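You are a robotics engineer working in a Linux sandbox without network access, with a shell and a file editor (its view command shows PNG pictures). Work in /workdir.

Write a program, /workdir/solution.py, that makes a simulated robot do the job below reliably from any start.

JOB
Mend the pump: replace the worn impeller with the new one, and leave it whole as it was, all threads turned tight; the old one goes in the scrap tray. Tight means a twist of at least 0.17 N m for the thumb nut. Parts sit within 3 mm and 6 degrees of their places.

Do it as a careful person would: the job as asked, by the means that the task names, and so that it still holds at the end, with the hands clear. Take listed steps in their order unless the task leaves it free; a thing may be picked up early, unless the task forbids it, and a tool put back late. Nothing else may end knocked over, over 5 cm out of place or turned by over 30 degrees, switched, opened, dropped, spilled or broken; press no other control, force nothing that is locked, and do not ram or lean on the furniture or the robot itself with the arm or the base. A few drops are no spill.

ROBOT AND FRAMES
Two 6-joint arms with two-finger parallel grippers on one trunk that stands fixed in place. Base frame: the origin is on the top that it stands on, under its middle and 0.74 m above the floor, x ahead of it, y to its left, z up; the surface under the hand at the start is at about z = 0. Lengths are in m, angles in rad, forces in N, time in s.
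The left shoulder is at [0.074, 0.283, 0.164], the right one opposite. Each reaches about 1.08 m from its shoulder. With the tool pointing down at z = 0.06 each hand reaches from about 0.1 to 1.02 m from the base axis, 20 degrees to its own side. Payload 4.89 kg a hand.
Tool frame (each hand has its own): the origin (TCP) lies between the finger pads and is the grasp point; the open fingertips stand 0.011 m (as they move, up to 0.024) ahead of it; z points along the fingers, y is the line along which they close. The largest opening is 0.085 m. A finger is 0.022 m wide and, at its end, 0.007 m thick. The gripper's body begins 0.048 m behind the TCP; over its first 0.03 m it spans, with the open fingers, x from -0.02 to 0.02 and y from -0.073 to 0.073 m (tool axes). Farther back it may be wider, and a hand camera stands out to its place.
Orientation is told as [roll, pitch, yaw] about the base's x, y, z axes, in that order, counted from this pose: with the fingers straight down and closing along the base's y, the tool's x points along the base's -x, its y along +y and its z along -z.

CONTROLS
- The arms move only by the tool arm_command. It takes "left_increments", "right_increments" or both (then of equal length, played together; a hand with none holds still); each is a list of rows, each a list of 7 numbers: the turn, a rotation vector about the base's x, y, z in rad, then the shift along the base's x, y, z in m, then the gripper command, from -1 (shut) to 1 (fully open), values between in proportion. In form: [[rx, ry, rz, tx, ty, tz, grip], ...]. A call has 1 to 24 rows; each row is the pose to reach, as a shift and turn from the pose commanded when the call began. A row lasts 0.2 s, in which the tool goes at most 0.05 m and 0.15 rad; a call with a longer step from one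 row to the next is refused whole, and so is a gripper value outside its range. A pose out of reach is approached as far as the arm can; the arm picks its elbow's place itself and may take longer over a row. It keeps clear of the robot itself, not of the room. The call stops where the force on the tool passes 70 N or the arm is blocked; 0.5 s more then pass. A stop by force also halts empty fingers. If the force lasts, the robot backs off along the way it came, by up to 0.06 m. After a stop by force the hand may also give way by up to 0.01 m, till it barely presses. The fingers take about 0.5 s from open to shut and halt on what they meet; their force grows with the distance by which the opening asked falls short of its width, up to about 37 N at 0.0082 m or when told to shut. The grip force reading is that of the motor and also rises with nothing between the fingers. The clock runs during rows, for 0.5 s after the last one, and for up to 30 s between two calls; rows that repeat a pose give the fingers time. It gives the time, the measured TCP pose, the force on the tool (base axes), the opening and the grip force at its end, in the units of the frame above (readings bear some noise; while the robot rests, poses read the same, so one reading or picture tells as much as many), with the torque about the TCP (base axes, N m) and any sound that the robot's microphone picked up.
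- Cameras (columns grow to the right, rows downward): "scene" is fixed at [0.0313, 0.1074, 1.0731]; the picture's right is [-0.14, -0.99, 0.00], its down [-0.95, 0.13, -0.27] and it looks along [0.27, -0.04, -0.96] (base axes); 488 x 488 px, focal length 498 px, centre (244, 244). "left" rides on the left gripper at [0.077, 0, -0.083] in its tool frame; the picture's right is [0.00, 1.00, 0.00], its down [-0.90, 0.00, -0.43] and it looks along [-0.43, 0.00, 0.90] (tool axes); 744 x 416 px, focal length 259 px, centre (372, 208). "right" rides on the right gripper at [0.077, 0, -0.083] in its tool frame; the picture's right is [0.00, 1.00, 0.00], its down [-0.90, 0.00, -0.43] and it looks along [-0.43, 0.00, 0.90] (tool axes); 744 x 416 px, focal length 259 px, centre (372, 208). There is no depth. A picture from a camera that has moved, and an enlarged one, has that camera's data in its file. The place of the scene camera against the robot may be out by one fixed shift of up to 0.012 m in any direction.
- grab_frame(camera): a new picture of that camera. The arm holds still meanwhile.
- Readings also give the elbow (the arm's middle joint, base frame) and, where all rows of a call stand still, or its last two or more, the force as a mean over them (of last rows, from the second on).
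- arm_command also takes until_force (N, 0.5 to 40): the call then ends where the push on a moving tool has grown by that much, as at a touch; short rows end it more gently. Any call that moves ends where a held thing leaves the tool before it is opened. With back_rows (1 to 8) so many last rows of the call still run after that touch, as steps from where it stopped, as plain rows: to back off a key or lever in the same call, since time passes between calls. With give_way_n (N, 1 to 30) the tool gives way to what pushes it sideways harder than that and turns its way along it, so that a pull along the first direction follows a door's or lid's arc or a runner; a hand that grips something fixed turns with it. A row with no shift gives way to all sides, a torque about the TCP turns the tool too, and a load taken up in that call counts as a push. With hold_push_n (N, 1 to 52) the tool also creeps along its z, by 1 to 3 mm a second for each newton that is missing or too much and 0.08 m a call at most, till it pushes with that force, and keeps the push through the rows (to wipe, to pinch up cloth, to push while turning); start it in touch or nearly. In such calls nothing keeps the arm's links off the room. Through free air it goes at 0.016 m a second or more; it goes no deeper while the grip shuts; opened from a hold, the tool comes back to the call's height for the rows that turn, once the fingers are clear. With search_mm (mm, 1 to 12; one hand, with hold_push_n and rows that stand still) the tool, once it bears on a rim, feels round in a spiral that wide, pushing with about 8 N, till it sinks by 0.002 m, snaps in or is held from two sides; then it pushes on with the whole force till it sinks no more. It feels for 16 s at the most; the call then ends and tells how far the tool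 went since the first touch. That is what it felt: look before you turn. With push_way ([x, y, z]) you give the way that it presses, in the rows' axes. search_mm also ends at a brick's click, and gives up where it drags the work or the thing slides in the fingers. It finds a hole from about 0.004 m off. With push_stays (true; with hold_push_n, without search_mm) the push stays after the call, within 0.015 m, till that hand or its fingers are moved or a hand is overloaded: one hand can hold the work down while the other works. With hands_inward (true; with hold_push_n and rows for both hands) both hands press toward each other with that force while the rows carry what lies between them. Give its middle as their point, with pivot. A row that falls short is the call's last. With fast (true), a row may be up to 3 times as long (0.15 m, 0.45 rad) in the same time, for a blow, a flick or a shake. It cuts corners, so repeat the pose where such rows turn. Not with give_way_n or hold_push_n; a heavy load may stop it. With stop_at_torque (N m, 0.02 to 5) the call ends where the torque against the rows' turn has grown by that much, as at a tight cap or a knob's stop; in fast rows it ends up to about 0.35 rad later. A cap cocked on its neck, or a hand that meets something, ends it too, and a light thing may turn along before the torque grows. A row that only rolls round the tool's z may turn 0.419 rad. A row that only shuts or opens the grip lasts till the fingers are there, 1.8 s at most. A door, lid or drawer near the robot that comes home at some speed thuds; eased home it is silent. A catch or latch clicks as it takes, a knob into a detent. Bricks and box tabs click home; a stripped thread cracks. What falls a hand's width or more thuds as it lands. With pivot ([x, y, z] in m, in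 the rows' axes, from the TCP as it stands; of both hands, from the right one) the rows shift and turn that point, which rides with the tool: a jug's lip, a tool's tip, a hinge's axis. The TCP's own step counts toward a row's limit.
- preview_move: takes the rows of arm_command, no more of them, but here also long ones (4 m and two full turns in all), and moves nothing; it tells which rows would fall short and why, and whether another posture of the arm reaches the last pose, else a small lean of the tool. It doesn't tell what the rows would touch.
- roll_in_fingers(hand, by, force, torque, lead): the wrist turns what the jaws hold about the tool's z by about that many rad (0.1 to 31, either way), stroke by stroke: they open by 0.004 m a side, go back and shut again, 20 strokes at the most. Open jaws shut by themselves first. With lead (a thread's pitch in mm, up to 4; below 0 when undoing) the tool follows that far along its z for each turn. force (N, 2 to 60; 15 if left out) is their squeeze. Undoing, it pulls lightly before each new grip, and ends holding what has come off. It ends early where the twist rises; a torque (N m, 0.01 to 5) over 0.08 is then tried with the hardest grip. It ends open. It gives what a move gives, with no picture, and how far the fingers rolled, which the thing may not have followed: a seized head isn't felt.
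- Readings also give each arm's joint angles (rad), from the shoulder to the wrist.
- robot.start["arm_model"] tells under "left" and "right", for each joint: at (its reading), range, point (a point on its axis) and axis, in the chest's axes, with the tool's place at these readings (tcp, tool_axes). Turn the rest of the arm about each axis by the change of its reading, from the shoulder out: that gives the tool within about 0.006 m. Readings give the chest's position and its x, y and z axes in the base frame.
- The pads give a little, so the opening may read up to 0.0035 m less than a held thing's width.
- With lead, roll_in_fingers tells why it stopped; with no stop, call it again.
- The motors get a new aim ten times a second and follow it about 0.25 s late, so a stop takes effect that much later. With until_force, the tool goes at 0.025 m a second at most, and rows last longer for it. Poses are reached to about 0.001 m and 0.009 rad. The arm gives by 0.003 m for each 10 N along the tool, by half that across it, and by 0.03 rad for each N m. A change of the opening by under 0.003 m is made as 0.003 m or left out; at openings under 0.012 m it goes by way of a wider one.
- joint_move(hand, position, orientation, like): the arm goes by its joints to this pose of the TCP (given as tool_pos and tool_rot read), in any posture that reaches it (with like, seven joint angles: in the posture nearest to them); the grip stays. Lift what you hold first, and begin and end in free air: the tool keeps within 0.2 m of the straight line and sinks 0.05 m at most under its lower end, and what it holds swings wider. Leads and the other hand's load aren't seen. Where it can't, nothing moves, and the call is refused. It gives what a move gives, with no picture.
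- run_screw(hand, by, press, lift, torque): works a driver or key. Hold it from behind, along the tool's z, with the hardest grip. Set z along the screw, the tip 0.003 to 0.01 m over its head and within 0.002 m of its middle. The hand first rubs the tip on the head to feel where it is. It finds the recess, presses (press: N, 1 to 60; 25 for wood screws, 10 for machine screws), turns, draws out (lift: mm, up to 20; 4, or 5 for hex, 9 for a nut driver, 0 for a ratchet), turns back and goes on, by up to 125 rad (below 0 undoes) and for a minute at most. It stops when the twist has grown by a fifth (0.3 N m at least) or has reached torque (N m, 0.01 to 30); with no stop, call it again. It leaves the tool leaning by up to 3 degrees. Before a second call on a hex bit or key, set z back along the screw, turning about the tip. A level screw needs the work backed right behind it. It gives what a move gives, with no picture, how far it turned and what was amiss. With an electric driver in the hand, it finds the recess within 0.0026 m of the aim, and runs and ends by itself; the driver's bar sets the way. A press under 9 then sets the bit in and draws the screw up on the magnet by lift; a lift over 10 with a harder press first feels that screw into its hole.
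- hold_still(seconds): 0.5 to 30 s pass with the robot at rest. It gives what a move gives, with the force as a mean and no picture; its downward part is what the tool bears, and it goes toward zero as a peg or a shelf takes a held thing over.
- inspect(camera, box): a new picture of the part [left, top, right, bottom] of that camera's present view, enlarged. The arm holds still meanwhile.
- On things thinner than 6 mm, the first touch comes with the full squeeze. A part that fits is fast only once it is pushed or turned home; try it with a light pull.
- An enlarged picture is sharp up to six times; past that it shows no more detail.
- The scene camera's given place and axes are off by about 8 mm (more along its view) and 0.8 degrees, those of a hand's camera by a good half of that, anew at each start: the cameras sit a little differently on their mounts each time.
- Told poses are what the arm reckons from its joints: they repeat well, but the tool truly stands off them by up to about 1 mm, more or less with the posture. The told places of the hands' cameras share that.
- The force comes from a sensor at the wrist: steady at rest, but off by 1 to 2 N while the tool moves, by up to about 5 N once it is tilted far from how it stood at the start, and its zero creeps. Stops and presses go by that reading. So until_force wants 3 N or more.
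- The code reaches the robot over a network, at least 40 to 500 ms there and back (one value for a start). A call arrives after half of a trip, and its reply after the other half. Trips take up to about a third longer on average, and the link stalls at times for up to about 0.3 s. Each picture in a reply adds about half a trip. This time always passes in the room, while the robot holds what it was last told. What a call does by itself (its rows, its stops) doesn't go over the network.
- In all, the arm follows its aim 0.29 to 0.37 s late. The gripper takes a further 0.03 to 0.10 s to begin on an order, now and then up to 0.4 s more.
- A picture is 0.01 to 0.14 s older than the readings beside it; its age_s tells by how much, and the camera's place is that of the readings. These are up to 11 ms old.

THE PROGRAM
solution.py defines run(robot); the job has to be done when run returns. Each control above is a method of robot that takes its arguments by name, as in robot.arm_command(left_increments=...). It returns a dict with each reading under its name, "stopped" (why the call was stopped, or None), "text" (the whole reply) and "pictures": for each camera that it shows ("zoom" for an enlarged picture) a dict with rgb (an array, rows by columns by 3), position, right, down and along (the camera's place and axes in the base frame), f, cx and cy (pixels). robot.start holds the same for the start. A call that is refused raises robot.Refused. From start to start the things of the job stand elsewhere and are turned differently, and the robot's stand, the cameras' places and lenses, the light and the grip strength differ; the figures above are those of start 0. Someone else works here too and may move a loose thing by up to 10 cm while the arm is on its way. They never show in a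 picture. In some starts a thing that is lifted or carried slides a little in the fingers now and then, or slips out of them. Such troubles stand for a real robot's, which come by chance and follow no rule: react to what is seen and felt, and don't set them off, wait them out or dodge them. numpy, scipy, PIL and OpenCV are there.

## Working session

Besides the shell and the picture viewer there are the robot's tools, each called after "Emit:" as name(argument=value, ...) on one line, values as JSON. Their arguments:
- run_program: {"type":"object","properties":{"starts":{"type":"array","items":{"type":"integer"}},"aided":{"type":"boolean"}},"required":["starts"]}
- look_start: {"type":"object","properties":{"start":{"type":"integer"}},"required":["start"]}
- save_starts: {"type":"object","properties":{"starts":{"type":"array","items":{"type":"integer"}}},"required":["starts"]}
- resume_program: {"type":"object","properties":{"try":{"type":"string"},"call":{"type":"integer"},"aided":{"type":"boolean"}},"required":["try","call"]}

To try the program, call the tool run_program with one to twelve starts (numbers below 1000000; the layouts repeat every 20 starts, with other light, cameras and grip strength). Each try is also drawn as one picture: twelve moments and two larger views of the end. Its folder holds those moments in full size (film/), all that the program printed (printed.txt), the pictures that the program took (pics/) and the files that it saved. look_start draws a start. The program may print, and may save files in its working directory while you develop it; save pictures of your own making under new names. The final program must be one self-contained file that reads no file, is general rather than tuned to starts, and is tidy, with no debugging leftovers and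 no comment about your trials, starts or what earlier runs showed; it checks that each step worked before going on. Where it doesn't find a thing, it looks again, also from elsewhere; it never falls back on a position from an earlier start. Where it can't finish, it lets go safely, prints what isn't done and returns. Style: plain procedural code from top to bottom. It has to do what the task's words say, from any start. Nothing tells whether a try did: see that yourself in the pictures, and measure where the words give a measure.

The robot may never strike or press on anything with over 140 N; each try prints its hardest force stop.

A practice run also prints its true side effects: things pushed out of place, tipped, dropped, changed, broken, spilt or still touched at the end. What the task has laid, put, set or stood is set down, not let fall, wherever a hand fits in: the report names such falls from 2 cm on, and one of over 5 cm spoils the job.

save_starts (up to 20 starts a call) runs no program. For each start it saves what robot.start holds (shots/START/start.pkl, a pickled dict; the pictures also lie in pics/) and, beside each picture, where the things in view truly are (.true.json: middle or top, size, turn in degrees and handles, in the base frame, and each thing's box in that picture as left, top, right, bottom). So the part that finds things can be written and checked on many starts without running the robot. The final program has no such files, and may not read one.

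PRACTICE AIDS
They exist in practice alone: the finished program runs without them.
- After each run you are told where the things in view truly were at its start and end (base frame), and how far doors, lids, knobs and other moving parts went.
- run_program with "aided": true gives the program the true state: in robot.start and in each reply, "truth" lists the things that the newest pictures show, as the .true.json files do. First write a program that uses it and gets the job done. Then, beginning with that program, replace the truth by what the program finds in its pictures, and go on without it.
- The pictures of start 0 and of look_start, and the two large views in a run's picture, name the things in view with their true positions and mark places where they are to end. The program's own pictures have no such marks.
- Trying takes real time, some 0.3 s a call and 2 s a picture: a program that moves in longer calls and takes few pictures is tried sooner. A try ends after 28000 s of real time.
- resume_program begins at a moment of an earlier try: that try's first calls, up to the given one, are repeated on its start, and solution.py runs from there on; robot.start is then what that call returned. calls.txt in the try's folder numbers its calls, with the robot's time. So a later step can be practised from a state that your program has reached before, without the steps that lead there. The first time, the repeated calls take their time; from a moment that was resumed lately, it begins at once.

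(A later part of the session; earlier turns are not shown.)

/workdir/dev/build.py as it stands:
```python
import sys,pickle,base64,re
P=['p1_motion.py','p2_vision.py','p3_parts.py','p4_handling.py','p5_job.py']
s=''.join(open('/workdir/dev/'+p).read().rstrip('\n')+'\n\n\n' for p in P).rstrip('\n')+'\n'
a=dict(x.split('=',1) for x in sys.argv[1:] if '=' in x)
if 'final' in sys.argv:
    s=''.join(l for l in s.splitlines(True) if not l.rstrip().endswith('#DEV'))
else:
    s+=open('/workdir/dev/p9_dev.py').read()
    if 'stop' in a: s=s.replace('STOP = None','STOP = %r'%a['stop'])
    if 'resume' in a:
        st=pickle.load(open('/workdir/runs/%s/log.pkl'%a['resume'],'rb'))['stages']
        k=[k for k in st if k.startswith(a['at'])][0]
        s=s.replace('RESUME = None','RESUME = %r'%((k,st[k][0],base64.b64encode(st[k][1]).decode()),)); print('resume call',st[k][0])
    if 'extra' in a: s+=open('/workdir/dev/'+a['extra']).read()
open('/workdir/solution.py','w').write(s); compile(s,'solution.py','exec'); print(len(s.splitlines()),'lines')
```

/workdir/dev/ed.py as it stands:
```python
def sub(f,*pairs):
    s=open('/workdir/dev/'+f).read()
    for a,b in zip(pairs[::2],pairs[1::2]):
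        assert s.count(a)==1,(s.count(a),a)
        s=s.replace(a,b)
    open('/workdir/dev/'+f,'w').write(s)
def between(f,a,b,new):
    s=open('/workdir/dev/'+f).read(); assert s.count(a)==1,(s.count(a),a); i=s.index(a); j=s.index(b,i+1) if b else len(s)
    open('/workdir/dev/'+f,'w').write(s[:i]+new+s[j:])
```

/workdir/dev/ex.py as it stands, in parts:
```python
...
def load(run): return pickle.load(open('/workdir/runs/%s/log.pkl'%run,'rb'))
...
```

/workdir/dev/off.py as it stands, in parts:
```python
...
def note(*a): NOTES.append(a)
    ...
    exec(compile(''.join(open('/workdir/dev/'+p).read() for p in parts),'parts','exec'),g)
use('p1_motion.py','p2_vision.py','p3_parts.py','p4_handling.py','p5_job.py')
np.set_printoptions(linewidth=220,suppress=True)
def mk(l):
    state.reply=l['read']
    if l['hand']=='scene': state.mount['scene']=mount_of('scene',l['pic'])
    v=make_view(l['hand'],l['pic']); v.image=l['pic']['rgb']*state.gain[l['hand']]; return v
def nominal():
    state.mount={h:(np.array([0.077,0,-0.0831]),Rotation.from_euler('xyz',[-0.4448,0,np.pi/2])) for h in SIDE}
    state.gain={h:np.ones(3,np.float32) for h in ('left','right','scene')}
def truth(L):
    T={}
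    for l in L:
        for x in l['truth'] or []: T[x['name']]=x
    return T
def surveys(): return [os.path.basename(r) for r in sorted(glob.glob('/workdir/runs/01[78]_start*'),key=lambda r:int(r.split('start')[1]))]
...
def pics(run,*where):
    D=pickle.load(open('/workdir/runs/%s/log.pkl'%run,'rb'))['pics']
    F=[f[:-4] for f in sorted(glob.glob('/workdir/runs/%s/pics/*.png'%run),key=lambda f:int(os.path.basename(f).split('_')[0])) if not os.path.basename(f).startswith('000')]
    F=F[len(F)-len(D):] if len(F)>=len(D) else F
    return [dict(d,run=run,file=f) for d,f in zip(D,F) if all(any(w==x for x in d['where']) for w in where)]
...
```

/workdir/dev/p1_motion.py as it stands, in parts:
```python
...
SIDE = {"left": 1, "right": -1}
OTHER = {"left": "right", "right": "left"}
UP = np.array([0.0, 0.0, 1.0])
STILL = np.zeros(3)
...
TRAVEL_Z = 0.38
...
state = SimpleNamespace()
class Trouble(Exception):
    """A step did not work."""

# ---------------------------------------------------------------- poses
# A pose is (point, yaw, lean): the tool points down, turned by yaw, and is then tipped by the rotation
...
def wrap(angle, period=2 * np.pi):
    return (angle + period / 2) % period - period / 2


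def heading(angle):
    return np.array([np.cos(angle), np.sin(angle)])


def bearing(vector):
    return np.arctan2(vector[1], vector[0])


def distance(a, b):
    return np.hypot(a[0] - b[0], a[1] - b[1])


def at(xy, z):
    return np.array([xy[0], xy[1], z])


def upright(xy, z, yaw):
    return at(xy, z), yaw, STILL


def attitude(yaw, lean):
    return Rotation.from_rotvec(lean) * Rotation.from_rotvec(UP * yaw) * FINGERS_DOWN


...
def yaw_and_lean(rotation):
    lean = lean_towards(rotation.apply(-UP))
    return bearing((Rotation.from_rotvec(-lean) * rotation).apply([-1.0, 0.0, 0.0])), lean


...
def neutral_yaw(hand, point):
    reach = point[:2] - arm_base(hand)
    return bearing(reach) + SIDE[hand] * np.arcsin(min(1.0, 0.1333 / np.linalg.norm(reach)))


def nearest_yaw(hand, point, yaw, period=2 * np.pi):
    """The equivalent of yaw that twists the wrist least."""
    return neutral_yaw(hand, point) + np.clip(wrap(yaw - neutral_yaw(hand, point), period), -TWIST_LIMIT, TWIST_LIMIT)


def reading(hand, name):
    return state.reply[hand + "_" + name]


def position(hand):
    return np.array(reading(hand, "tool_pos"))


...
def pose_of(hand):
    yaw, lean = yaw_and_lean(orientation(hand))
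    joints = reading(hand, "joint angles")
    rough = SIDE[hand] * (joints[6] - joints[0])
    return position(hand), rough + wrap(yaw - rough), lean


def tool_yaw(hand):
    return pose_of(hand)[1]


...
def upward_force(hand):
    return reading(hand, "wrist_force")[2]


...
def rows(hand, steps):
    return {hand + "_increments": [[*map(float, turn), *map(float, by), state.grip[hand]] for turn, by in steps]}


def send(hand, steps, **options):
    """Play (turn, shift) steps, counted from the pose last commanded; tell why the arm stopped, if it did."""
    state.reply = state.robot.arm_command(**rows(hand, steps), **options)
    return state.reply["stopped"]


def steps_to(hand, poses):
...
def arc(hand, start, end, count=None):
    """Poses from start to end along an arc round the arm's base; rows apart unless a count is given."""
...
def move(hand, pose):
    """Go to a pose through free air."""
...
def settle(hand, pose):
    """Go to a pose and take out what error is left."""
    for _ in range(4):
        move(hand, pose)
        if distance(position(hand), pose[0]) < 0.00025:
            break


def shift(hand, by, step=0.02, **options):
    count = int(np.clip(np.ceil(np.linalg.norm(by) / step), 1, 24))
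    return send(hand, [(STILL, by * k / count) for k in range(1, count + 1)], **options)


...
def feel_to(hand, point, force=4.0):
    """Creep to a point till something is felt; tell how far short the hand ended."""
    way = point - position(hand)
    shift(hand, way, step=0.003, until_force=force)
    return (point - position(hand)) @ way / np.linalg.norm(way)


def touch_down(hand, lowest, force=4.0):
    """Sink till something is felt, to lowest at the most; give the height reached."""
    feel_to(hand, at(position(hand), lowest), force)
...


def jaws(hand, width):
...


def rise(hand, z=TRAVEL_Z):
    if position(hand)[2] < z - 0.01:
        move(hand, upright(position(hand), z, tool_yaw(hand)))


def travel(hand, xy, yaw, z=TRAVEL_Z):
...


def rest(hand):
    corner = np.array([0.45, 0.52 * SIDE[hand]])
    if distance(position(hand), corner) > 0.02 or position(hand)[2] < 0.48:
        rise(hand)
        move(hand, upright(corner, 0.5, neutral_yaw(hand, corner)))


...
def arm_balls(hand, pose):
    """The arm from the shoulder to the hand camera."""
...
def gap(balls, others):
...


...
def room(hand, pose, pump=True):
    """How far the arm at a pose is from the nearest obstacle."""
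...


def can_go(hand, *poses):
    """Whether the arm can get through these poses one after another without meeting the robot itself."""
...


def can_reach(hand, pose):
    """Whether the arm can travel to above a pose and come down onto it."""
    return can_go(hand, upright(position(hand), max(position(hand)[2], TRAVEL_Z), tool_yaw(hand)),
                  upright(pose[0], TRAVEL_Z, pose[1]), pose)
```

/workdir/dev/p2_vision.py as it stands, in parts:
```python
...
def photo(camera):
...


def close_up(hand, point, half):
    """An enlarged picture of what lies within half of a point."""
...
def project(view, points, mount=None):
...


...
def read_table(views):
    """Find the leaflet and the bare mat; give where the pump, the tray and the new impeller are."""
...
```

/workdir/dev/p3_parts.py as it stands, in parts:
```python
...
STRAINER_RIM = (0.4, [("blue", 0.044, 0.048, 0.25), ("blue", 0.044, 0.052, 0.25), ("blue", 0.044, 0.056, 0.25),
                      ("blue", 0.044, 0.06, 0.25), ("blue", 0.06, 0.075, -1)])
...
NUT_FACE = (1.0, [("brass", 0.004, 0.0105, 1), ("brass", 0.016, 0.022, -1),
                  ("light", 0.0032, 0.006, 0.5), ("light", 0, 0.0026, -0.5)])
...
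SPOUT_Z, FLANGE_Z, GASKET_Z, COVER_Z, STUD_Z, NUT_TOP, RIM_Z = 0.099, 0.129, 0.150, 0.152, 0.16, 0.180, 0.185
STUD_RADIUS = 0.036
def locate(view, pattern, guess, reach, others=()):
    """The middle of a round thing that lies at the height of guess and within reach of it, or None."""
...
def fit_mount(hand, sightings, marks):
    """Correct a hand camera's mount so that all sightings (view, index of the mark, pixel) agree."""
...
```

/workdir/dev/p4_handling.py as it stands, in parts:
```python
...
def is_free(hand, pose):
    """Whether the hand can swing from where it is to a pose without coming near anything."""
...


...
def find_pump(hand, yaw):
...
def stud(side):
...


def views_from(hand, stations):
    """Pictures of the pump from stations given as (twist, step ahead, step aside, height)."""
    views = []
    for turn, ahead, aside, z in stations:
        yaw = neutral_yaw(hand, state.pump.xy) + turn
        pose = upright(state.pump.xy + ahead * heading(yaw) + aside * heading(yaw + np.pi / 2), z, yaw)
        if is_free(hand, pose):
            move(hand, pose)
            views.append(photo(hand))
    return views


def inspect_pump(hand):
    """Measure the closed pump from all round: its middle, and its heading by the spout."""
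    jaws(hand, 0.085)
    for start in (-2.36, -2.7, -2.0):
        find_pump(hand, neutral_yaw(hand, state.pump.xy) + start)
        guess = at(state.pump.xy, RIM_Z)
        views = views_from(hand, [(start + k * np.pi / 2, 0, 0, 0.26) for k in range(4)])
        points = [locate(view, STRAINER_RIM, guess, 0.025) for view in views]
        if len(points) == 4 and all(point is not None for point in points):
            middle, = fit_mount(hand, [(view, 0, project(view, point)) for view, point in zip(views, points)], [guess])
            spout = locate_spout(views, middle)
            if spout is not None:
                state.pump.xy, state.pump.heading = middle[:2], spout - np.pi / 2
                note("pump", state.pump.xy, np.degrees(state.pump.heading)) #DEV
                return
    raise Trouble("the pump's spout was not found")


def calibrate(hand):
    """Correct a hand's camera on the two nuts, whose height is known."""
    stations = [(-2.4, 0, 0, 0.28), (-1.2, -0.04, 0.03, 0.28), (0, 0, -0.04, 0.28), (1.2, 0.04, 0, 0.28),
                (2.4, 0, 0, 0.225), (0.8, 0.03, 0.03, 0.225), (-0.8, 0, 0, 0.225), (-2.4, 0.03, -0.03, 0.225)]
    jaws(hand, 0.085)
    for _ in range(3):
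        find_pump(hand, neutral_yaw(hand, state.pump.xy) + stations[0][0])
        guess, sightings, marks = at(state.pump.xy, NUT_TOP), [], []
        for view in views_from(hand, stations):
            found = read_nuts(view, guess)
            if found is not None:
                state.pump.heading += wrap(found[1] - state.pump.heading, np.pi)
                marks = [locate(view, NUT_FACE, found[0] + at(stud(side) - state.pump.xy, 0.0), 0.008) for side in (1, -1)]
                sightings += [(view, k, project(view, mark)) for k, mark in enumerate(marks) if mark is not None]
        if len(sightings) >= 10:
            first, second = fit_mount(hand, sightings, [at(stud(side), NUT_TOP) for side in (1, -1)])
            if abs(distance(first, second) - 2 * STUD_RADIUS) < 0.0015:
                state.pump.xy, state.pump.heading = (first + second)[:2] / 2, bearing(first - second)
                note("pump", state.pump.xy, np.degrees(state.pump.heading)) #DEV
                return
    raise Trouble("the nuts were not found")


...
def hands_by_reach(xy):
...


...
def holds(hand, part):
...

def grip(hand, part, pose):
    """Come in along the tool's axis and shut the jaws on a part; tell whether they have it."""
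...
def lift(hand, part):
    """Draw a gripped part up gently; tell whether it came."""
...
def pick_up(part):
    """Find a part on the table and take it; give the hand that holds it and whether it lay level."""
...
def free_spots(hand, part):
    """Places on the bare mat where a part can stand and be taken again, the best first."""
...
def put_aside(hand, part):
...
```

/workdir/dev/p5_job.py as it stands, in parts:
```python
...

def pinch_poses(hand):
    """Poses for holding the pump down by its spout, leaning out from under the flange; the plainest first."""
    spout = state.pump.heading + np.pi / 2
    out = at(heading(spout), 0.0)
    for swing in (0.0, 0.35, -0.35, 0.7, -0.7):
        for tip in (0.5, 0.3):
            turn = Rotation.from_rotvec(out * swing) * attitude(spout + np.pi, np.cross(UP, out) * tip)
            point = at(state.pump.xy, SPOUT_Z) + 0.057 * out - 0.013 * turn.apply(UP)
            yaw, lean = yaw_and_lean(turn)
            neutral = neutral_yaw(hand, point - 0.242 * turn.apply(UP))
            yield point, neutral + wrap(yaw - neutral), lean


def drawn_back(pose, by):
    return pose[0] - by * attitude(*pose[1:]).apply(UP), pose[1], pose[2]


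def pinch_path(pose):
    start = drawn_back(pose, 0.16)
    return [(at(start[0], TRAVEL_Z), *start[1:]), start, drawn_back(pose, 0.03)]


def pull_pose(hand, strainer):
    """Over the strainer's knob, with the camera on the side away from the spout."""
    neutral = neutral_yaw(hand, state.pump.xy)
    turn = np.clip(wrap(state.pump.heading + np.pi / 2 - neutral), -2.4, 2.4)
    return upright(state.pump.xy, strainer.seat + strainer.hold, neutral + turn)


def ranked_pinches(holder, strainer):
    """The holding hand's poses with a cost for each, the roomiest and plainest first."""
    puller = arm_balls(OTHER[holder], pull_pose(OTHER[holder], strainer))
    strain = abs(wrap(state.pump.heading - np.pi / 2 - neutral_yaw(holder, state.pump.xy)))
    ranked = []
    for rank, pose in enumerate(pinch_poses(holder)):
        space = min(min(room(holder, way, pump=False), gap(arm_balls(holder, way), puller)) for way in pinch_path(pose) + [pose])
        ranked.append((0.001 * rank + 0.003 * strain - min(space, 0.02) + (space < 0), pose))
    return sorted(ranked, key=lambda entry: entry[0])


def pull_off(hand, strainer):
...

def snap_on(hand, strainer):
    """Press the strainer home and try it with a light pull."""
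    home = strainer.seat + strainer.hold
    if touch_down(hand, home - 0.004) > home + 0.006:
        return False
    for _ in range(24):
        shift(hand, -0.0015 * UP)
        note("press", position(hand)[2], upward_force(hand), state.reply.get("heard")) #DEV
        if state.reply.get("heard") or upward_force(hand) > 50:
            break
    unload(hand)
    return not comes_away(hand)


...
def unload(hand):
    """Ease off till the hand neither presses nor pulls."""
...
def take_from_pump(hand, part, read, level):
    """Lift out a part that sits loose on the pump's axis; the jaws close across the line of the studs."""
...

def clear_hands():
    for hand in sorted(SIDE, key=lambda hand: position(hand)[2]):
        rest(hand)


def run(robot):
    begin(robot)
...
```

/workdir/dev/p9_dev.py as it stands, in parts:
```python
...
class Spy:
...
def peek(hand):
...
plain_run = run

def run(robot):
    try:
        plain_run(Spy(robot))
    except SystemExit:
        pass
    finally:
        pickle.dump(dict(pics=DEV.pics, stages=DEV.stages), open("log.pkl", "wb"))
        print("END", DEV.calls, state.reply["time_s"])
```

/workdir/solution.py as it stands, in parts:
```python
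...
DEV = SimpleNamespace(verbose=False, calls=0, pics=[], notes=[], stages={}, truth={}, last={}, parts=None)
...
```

View /workdir/runs/020_start19/film.png

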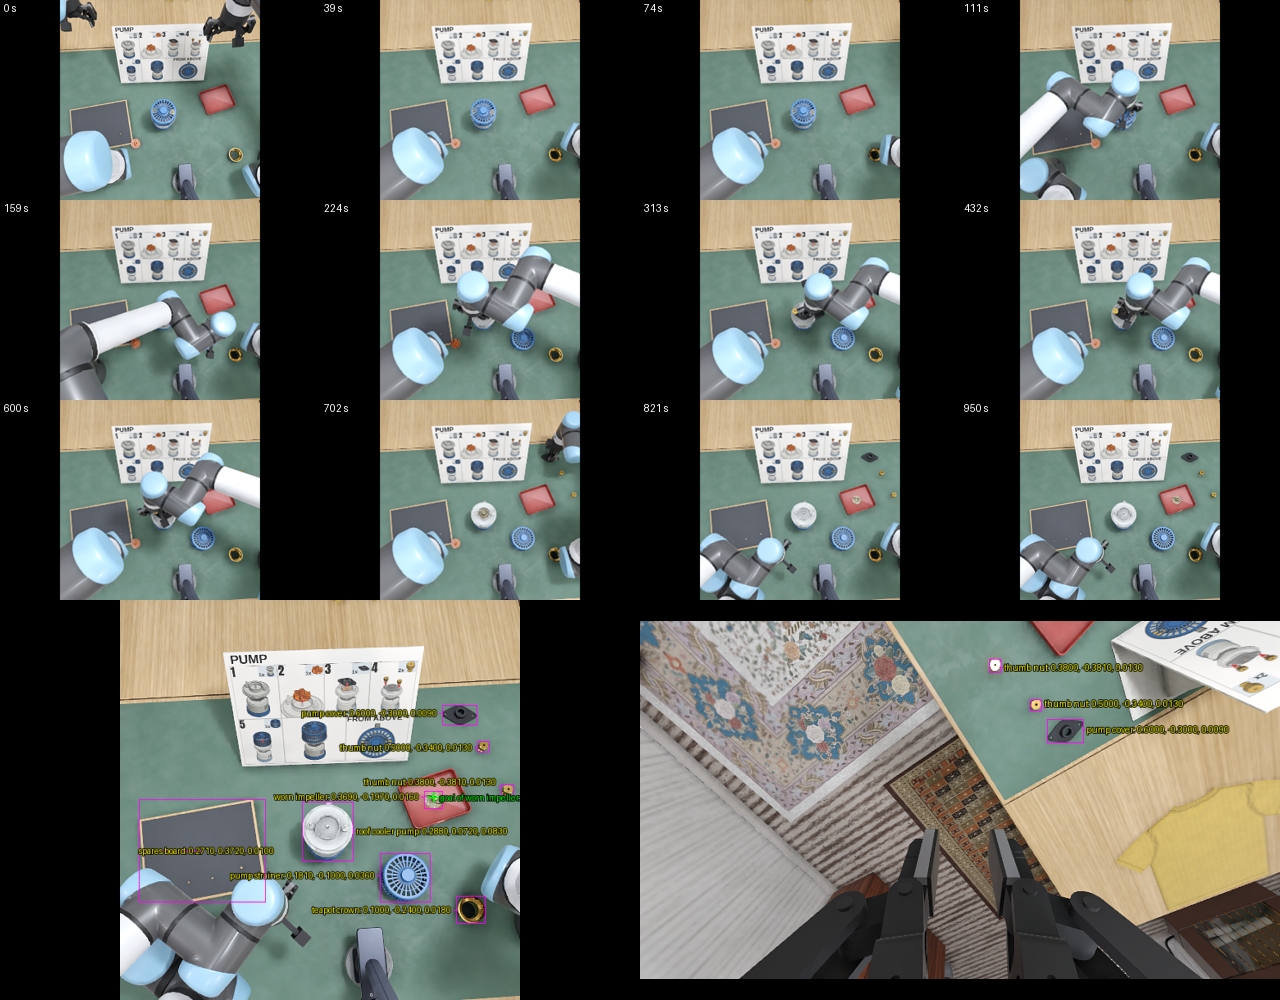

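```bash
cd /workdir/dev; mkdir -p v1; cp p?_*.py v1/; python3 - <<'E'
from ed import *
between('p1_motion.py','def rest(hand):','# ------',
'''def rest_pose(hand):
    corner = np.array([0.45, 0.52 * SIDE[hand]])
    return upright(corner, 0.5, neutral_yaw(hand, corner))


def rest(hand):
    if np.linalg.norm(position(hand) - rest_pose(hand)[0]) > 0.02:
        rise(hand)
        move(hand, rest_pose(hand))


def clear_hands():
    """Bring both hands to rest, first the one that has a free way."""
    for hand in SIDE:
        rise(hand)
    for hand in sorted(SIDE, key=lambda hand: not can_go(hand, rest_pose(hand))):
        rest(hand)


''')
between('p5_job.py','def pinch_poses(hand):','def snap_on',
'''def pinch_poses(hand):
    """Poses for holding the pump down by its spout, leaning out from under the flange; the plainest first."""
    spout = state.pump.heading + np.pi / 2
    out = at(heading(spout), 0.0)
    for swing in (0.0, 0.35, -0.35, 0.7, -0.7):
        for tip in (0.5, 0.33, 0.7):
            turn = Rotation.from_rotvec(out * swing) * attitude(spout + np.pi, np.cross(UP, out) * tip)
            point = at(state.pump.xy, SPOUT_Z) + 0.061 * out - 0.013 * turn.apply(UP)
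            yaw, lean = yaw_and_lean(turn)
            neutral = neutral_yaw(hand, point - 0.242 * turn.apply(UP))
            yield point, neutral + wrap(yaw - neutral), lean


def pull_pose(hand, strainer):
    """Round the strainer's knob, with the camera on the side away from the spout."""
    neutral = neutral_yaw(hand, state.pump.xy)
    turn = np.clip(wrap(state.pump.heading + np.pi / 2 - neutral), -2.4, 2.4)
    return upright(state.pump.xy, strainer.seat + strainer.hold, neutral + turn)


def plan_pulls(strainer):
    """Ways to stand for the pull as (puller, poses of both hands, order of arrival), the roomiest and plainest first."""
    plans = []
    for puller, holder in OTHER.items():
        strain = abs(wrap(state.pump.heading - np.pi / 2 - neutral_yaw(holder, state.pump.xy)))
        for rank, pinch in enumerate(pinch_poses(holder)):
            poses = {puller: pull_pose(puller, strainer), holder: pinch}
            space = min(min(room(holder, way, pump=False), gap(arm_balls(holder, way), arm_balls(puller, poses[puller])))
                        for way in way_in(pinch) + [pinch])
            for first, second in OTHER.items():
                waiting = arm_balls(first, way_in(poses[first])[1] if first == holder else poses[first])
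                passing = min(gap(arm_balls(second, way), waiting) for way in arc(second, rest_pose(second), way_in(poses[second])[0], 8))
                cost = 0.0007 * rank + 0.003 * strain - min(space, 0.02) - min(passing, 0.01) + 0.001 * (first == holder)
                if space > 0:
                    plans.append((cost, puller, poses, (first, second)))
    return [plan[1:] for plan in sorted(plans, key=lambda plan: plan[0])]


def take_stations(puller, poses, order):
    """Bring the puller round the knob and the holder to above the spout; tell whether that worked."""
    pull, pinch = poses[puller], poses[OTHER[puller]]
    for hand in order:
        path = way_in(poses[hand])[:2]
        if not can_go(hand, *path, *([] if hand == puller else [pinch])):
            return False
        jaws(hand, 0.05 if hand == puller else 0.035)
        for way in path:
            move(hand, way)
        if hand == puller:
            move(hand, drawn_back(pull, 0.046))
            if locate(photo(hand), STRAINER_RIM, at(state.pump.xy, RIM_Z), 0.004) is None:
                return False
            settle(hand, drawn_back(pull, 0.03))
            if feel_to(hand, pull[0]) > 0.003:
                return False
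    return can_go(OTHER[puller], pinch)


def pull_off(hand, strainer):
    """Grip the knob and pull harder step by step till the snap lets go."""
    jaws(hand, 0.0)
    start = position(hand)[2]
    for _ in range(30):
        if not holds(hand, strainer) or upward_force(hand) < -50:
            break
        shift(hand, 0.0015 * UP)
        note("pull", position(hand)[2], upward_force(hand)) #DEV
        if position(hand)[2] > start + 0.004 and upward_force(hand) > -6:
            return True
    unload(hand)
    return False


def hold_and_pull(puller, pinch, strainer):
    holder = OTHER[puller]
    move(holder, drawn_back(pinch, 0.03))
    done = feel_to(holder, pinch[0], 5) < 0.006 and 0.009 < jaws(holder, 0.0) < 0.019 and pull_off(puller, strainer)
    jaws(holder, 0.035)
    for way in way_in(pinch)[::-1]:
        move(holder, way)
    if can_go(holder, rest_pose(holder)):
        rest(holder)
    return done and lift(puller, strainer)


def remove_strainer(strainer):
    looker = hands_by_reach(state.pump.xy)[0]
    inspect_pump(looker)
    for attempt in range(12):
        plans = plan_pulls(strainer)
        if not plans:
            break
        puller = plans[attempt % len(plans)][0]
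        if attempt or puller != looker:
            inspect_pump(puller)
        plans = [plan for plan in plan_pulls(strainer) if plan[0] == puller] or plans
        puller, poses, order = plans[attempt % len(plans)]
        note("plan", puller, poses[OTHER[puller]], order) #DEV
        if order[0] != puller:
            rest(puller)
        strainer.heading = state.pump.heading
        if take_stations(puller, poses, order) and hold_and_pull(puller, poses[OTHER[puller]], strainer):
            state.pump.closed = False
            put_aside(puller, strainer)
            return clear_hands()
        jaws(puller, 0.05)
        clear_hands()
    raise Trouble("the strainer did not come off")


''')
sub('p5_job.py','''def clear_hands():
    for hand in sorted(SIDE, key=lambda hand: position(hand)[2]):
        rest(hand)


''','')
sub('p1_motion.py','def attitude(yaw, lean):','''def drawn_back(pose, by):
    return pose[0] - by * attitude(*pose[1:]).apply(UP), pose[1], pose[2]


def way_in(pose):
    """The poses through which the hand comes down to a pose, at last along its own axis."""
    start = drawn_back(pose, 0.16)
    return [(at(start[0], TRAVEL_Z), *start[1:]), start, drawn_back(pose, 0.03)]


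def attitude(yaw, lean):''')
between('p4_handling.py','def views_from','def inspect_pump','''def views_from(hand, stations, half):
    """Pictures of the pump's top from stations given as (twist, step ahead, step aside, height)."""
    views = []
    for turn, ahead, aside, z in stations:
        yaw = neutral_yaw(hand, state.pump.xy) + turn
        pose = upright(state.pump.xy + ahead * heading(yaw) + aside * heading(yaw + np.pi / 2), z, yaw)
        if is_free(hand, pose):
            move(hand, pose)
            views.append(close_up(hand, at(state.pump.xy, NUT_TOP), half))
    return views


''')
sub('p4_handling.py','for k in range(4)])','for k in range(4)], 0.11)')
between('p4_handling.py','def calibrate(hand):','# ------','''def calibrate(hand):
    """Correct a hand's camera on the two nuts, whose height is known."""
    stations = np.array([(-2.4, 0, 0, 0.29), (-1.2, -0.04, 0.03, 0.29), (0, 0, -0.04, 0.29), (1.2, 0.04, 0, 0.29),
                         (2.4, 0, 0.03, 0.29), (2.4, 0, 0, 0.22), (1.2, 0.02, 0.03, 0.22), (0, 0, 0, 0.22),
                         (-1.2, 0, -0.02, 0.22), (-2.4, 0.02, 0, 0.22)])
    jaws(hand, 0.085)
    for turn in (0.0, 0.3, -0.3):
        find_pump(hand, neutral_yaw(hand, state.pump.xy) + stations[0, 0])
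        marks, sightings = [at(stud(side), NUT_TOP) for side in (1, -1)], []
        for view in views_from(hand, stations + [turn, 0, 0, 0], 0.075):
            points = [locate(view, NUT_FACE, mark, 0.018) for mark in marks]
            sightings += [(view, k, project(view, point)) for k, point in enumerate(points) if point is not None]
        if len(sightings) >= 10:
            first, second = fit_mount(hand, sightings, marks)
            if abs(distance(first, second) - 2 * STUD_RADIUS) < 0.0015:
                state.pump.xy, state.pump.heading = (first + second)[:2] / 2, bearing(first - second)
                note("pump", state.pump.xy, np.degrees(state.pump.heading), distance(first, second)) #DEV
                return
    raise Trouble("the nuts were not found")


''')
E
cat > t12.py <<'E'
from off import *
for r in surveys():
    L=load(r); T=truth(L[:11]); nominal()
    V=[mk(l) for l in L if l['tag'] in('survey','scene')]
    P=read_table(V)
    state.pump=SimpleNamespace(xy=P[0],heading=np.radians(T['pump strainer']['yaw']),closed=True); state.aside=[]
    st=SimpleNamespace(name='strainer',seat=.131,hold=.083); t=time.time()
    plans=plan_pulls(st)
    print(r[-2:],np.round(P[0],2),'σ',round(np.degrees(wrap(state.pump.heading+np.pi/2))),len(plans),'%.1fs'%(time.time()-t),end=' ')
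    for h,poses,order in plans[:3]:
        o=OTHER[h]; p=poses[o]
        print('|',h[0],order[0][0],'room %.3f gap %.3f'%(room(o,p,False),gap(arm_balls(o,p),arm_balls(h,poses[h]))),np.round(p[2],2)[:2],'tw %.1f'%(p[1]-neutral_yaw(o,p[0])),end=' ')
    print()
E
python3 t12.py
```

```text
20 [0.21 0.06] σ -23 48 0.2s | l l room 0.117 gap 0.062 [0.2  0.46] tw 1.9 | l l room 0.136 gap 0.034 [0.13 0.3 ] tw 1.9 | l r room 0.117 gap 0.062 [0.2  0.46] tw 1.9 
21 [0.22 0.  ] σ -8 44 0.2s | l l room 0.096 gap 0.042 [0.07 0.5 ] tw 2.2 | r r room 0.096 gap 0.026 [0.07 0.5 ] tw -2.5 | l r room 0.096 gap 0.042 [0.07 0.5 ] tw 2.2 
22 [0.14 0.08] σ -34 44 0.2s | l l room 0.136 gap 0.062 [0.28 0.41] tw 1.6 | l l room 0.126 gap 0.034 [0.18 0.27] tw 1.5 | l r room 0.136 gap 0.062 [0.28 0.41] tw 1.6 
23 [ 0.57 -0.1 ] σ -100 24 0.2s | l l room 0.097 gap 0.062 [ 0.49 -0.09] tw 1.2 | l l room 0.106 gap 0.034 [ 0.32 -0.06] tw 1.2 | l r room 0.097 gap 0.062 [ 0.49 -0.09] tw 1.2 
24 [0.2  0.08] σ 2 50 0.2s | l l room 0.113 gap 0.042 [-0.02  0.5 ] tw 2.2 | r r room 0.113 gap 0.027 [-0.02  0.5 ] tw -2.4 | l r room 0.113 gap 0.042 [-0.02  0.5 ] tw 2.2 
25 [0.34 0.04] σ 23 20 0.2s | r r room 0.019 gap 0.017 [-0.13  0.3 ] tw -2.2 | r r room 0.026 gap 0.042 [-0.44  0.18] tw -2.3 | r l room 0.019 gap 0.017 [-0.13  0.3 ] tw -2.2 
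26 [0.34 0.06] σ -42 22 0.2s | l l room 0.023 gap 0.062 [0.33 0.37] tw 1.7 | l l room 0.042 gap 0.034 [0.22 0.25] tw 1.7 | l r room 0.023 gap 0.062 [0.33 0.37] tw 1.7 
27 [0.19 0.02] σ -61 32 0.2s | l l room 0.155 gap 0.062 [0.44 0.24] tw 1.2 | l l room 0.147 gap 0.034 [0.29 0.16] tw 1.2 | l r room 0.155 gap 0.062 [0.44 0.24] tw 1.2 
28 [ 0.68 -0.04] σ 115 32 0.2s | r r room 0.055 gap 0.062 [-0.45 -0.21] tw -0.7 | r r room 0.057 gap 0.034 [-0.3  -0.14] tw -0.7 | r l room 0.055 gap 0.062 [-0.45 -0.21] tw -0.7 
29 [ 0.66 -0.06] σ -130 30 0.2s | l l room 0.086 gap 0.062 [ 0.38 -0.32] tw 0.6 | l l room 0.090 gap 0.034 [ 0.25 -0.21] tw 0.6 | l r room 0.086 gap 0.062 [ 0.38 -0.32] tw 0.6 
30 [0.2  0.05] σ -64 32 0.2s | l l room 0.149 gap 0.062 [0.45 0.22] tw 1.2 | l l room 0.143 gap 0.034 [0.3  0.14] tw 1.1 | l r room 0.149 gap 0.062 [0.45 0.22] tw 1.2 
31 [ 0.2  -0.08] σ 172 6 0.2s | l r room 0.028 gap 0.063 [ 0.62 -0.45] tw -1.2 | l l room 0.028 gap 0.063 [ 0.62 -0.45] tw -1.2 | l r room 0.012 gap 0.077 [ 0.56 -0.62] tw -1.3 
32 [0.18 0.  ] σ 18 50 0.2s | r r room 0.126 gap 0.055 [-0.15  0.48] tw -2.0 | r r room 0.145 gap 0.030 [-0.1   0.31] tw -2.0 | r l room 0.126 gap 0.055 [-0.15  0.48] tw -2.0 
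33 [0.26 0.01] σ -48 36 0.2s | l l room 0.134 gap 0.062 [0.37 0.33] tw 1.6 | l l room 0.146 gap 0.034 [0.25 0.22] tw 1.6 | l r room 0.134 gap 0.062 [0.37 0.33] tw 1.6 
34 [0.26 0.08] σ -21 46 0.2s | l l room 0.082 gap 0.062 [0.18 0.47] tw 1.9 | l l room 0.101 gap 0.034 [0.12 0.31] tw 1.9 | l r room 0.082 gap 0.062 [0.18 0.47] tw 1.9 
35 [0.18 0.05] σ 45 40 0.2s | r r room 0.170 gap 0.062 [-0.35  0.35] tw -1.6 | r r room 0.184 gap 0.034 [-0.23  0.23] tw -1.6 | r l room 0.170 gap 0.062 [-0.35  0.35] tw -1.6 
36 [0.32 0.02] σ -11 18 0.2s | l l room 0.032 gap 0.042 [0.4  0.27] tw 2.3 | l r room 0.032 gap 0.042 [0.4  0.27] tw 2.3 | l l room 0.030 gap 0.063 [0.73 0.22] tw 2.4 
37 [0.18 0.04] σ 24 48 0.2s | r r room 0.147 gap 0.057 [-0.2   0.46] tw -2.0 | r r room 0.166 gap 0.032 [-0.13  0.3 ] tw -2.0 | r l room 0.147 gap 0.057 [-0.2   0.46] tw -2.0 
38 [0.18 0.08] σ -22 48 0.2s | l l room 0.130 gap 0.062 [0.19 0.46] tw 1.8 | l l room 0.149 gap 0.034 [0.12 0.31] tw 1.8 | l r room 0.130 gap 0.062 [0.19 0.46] tw 1.8 
39 [0.28 0.08] σ -8 40 0.2s | l l room 0.055 gap 0.045 [0.07 0.5 ] tw 2.2 | l r room 0.055 gap 0.045 [0.07 0.5 ] tw 2.2 | l l room 0.056 gap 0.064 [0.39 0.46] tw 2.3 
```

```bash
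cd /workdir/dev; python3 - <<'E'
from ed import *
sub('p1_motion.py','''        move(hand, upright(position(hand), z, tool_yaw(hand)))
''','''        move(hand, (at(position(hand), z), *pose_of(hand)[1:]))
''','''    return can_go(hand, upright(position(hand), max(position(hand)[2], TRAVEL_Z), tool_yaw(hand)),
                  upright(pose[0], TRAVEL_Z, pose[1]), pose)''','''    return can_go(hand, (at(position(hand), max(position(hand)[2], TRAVEL_Z)), *pose_of(hand)[1:]), way_in(pose)[0], pose)''')
sub('p9_dev.py','''        print("END", DEV.calls, state.reply["time_s"])''','''        print("END", DEV.calls, state.reply["time_s"])
        sys.stdout.close()
        sys.stdout = sys.__stdout__ if OUT is None else OUT
        print("".join([l for l in open("notes.txt") if l.startswith(("Stopped", "The pump", "END", "Traceback"))])[:400])''',
'''def run(robot):
    try:
        plain_run(Spy(robot))
    except SystemExit:
        pass
''','''def run(robot):
    OUT, sys.stdout = sys.stdout, open("notes.txt", "w", buffering=1)
    try:
        plain_run(Spy(robot))
    except SystemExit:
        pass
    except Exception:
        traceback.print_exc(file=sys.stdout)
''')
E
cat > x2.py <<'E'

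RNG = np.random.default_rng(int(abs(hash(0))))
def truth_of(name):
    names = {"nut": "thumb nut", "cover": "pump cover", "strainer": "pump strainer"}
    return [x for d in DEV.pics[-8:] for x in d["truth"] or [] if x["name"] == names.get(name, name)]

def search_tests(hand, part):
    xy, yaw = position(hand)[:2], tool_yaw(hand)
    top = {"nut": 0.213, "cover": 0.204, "worn impeller": 0.2}[part.name]
    for r in (0.0, 0.0012, 0.002, 0.003):
        a = RNG.uniform(0, 6.28)
        settle(hand, upright(xy + r * heading(a), top, yaw))
        z = touch_down(hand, top - 0.03)
        t = state.reply["time_s"]
        s = send(hand, [(STILL, STILL)] * 2, search_mm=4, hold_push_n=8)
        note("SEARCH", part.name, r, "touch", z, "end", np.round((position(hand) - at(xy, 0)) * 1000, 1), reading(hand, "wrist_force"), state.reply["time_s"] - t, "|", [l for l in state.reply["text"].splitlines() if "left_" not in l and "right_" not in l][:6])
        unload(hand)
        shift(hand, (top - position(hand)[2]) * UP, step=0.003)
        peek(hand)

def drop_and_look(hand, part):
    global RNG
    RNG = np.random.default_rng(int(state.reply["time_s"] * 10))
    if part.name in ("cover", "worn impeller") or part.name == "nut" and not hasattr(DEV, "tested"):
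        search_tests(hand, part)
        if part.name == "nut": DEV.tested = True
    state.load[hand] = None
    clear = free_spots(hand, part)[0]
    over = RNG.uniform() < 0.5 and part.name not in ("strainer",)
    if over:
        poses = arc(hand, pose_of(hand), upright(position(hand), TRAVEL_Z, tool_yaw(hand)))
        k = max(0, len(poses) - 3)
    else:
        rise(hand)
        poses = arc(hand, pose_of(hand), upright(clear, TRAVEL_Z, nearest_yaw(hand, clear, tool_yaw(hand), np.pi)))
        k = max(0, len(poses) - int(RNG.integers(2, 5)))
    R = rows(hand, steps_to(hand, poses[:24]))
    for row in R[hand + "_increments"][k:]: row[6] = 1.0
    state.grip[hand] = 1.0
    state.reply = state.robot.arm_command(**R)
    note("DROP", part.name, "over" if over else "way", position(hand))
    state.reply = state.robot.hold_still(seconds=4)
    here = position(hand)[:2]
    if distance(position(OTHER[hand]), rest_pose(OTHER[hand])[0]) > 0.05: clear_hands()
    for turn in (-2.3, -0.8, 0.8, 2.3):
        pose = upright(here, 0.45, neutral_yaw(hand, here) + turn)
        if can_go(hand, pose):
            move(hand, pose); photo(hand); DEV.pics[-1].update(tag="over", part=part.name, drop=here)
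    T = [x for x in truth_of(part.name)[::-1] if not any(distance(x["centre"], p) < 0.004 for p in getattr(DEV, "old", []) + ([stud(1), stud(-1)] if part.name == "nut" else []))]
    if not T:
        note("LOST", part.name); return
    x = T[0]; DEV.old = getattr(DEV, "old", []) + [x["centre"]]
    note("LANDED", part.name, x["centre"], x["yaw"], x["tilt"], x.get("foot_top_z"), "dist", distance(x["centre"], here))
    c = np.array(x["centre"]); part.xy = c[:2]
    if c[2] < 0.1: state.aside.append(part)
    for h in hands_by_reach(c):
        rest(OTHER[h])
        if not can_reach(h, upright(c, c[2] + 0.15, neutral_yaw(h, c))): continue
        travel(h, c, neutral_yaw(h, c) - 2.4); jaws(h, 0.085)
        for turn in (-2.4, -1.2, 0, 1.2, 2.4):
            yaw = neutral_yaw(h, c) + turn
            for z in (0.085, 0.15, 0.23):
                pose = upright(c[:2] - 0.07 * heading(yaw), c[2] + z, yaw)
                if is_free(h, pose) and (distance(pose[0], state.pump.xy) > 0.12 or pose[0][2] > 0.225):
                    move(h, pose); close_up(h, c, part.size + 0.025); DEV.pics[-1].update(tag="close", part=part.name, true=x)
                    break
        rise(h)
        break

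put_aside = drop_and_look
def scrap_impeller(worn):
    hand = hands_by_reach(state.pump.xy)[0]
    take_from_pump(hand, worn, read_chamber, GASKET_Z)
    drop_and_look(hand, worn)
def fit_loose_part(part):
    DEV.verbose = True
    hand, level = pick_up(part)
    DEV.verbose = False
    travel(hand, state.pump.xy + 0.02, neutral_yaw(hand, state.pump.xy), TRAVEL_Z)
    move(hand, upright(position(hand), 0.24, tool_yaw(hand)))
    drop_and_look(hand, part)
E
python3 build.py extra=x2.py stop="put the cover"
```

```text
1539 lines
```

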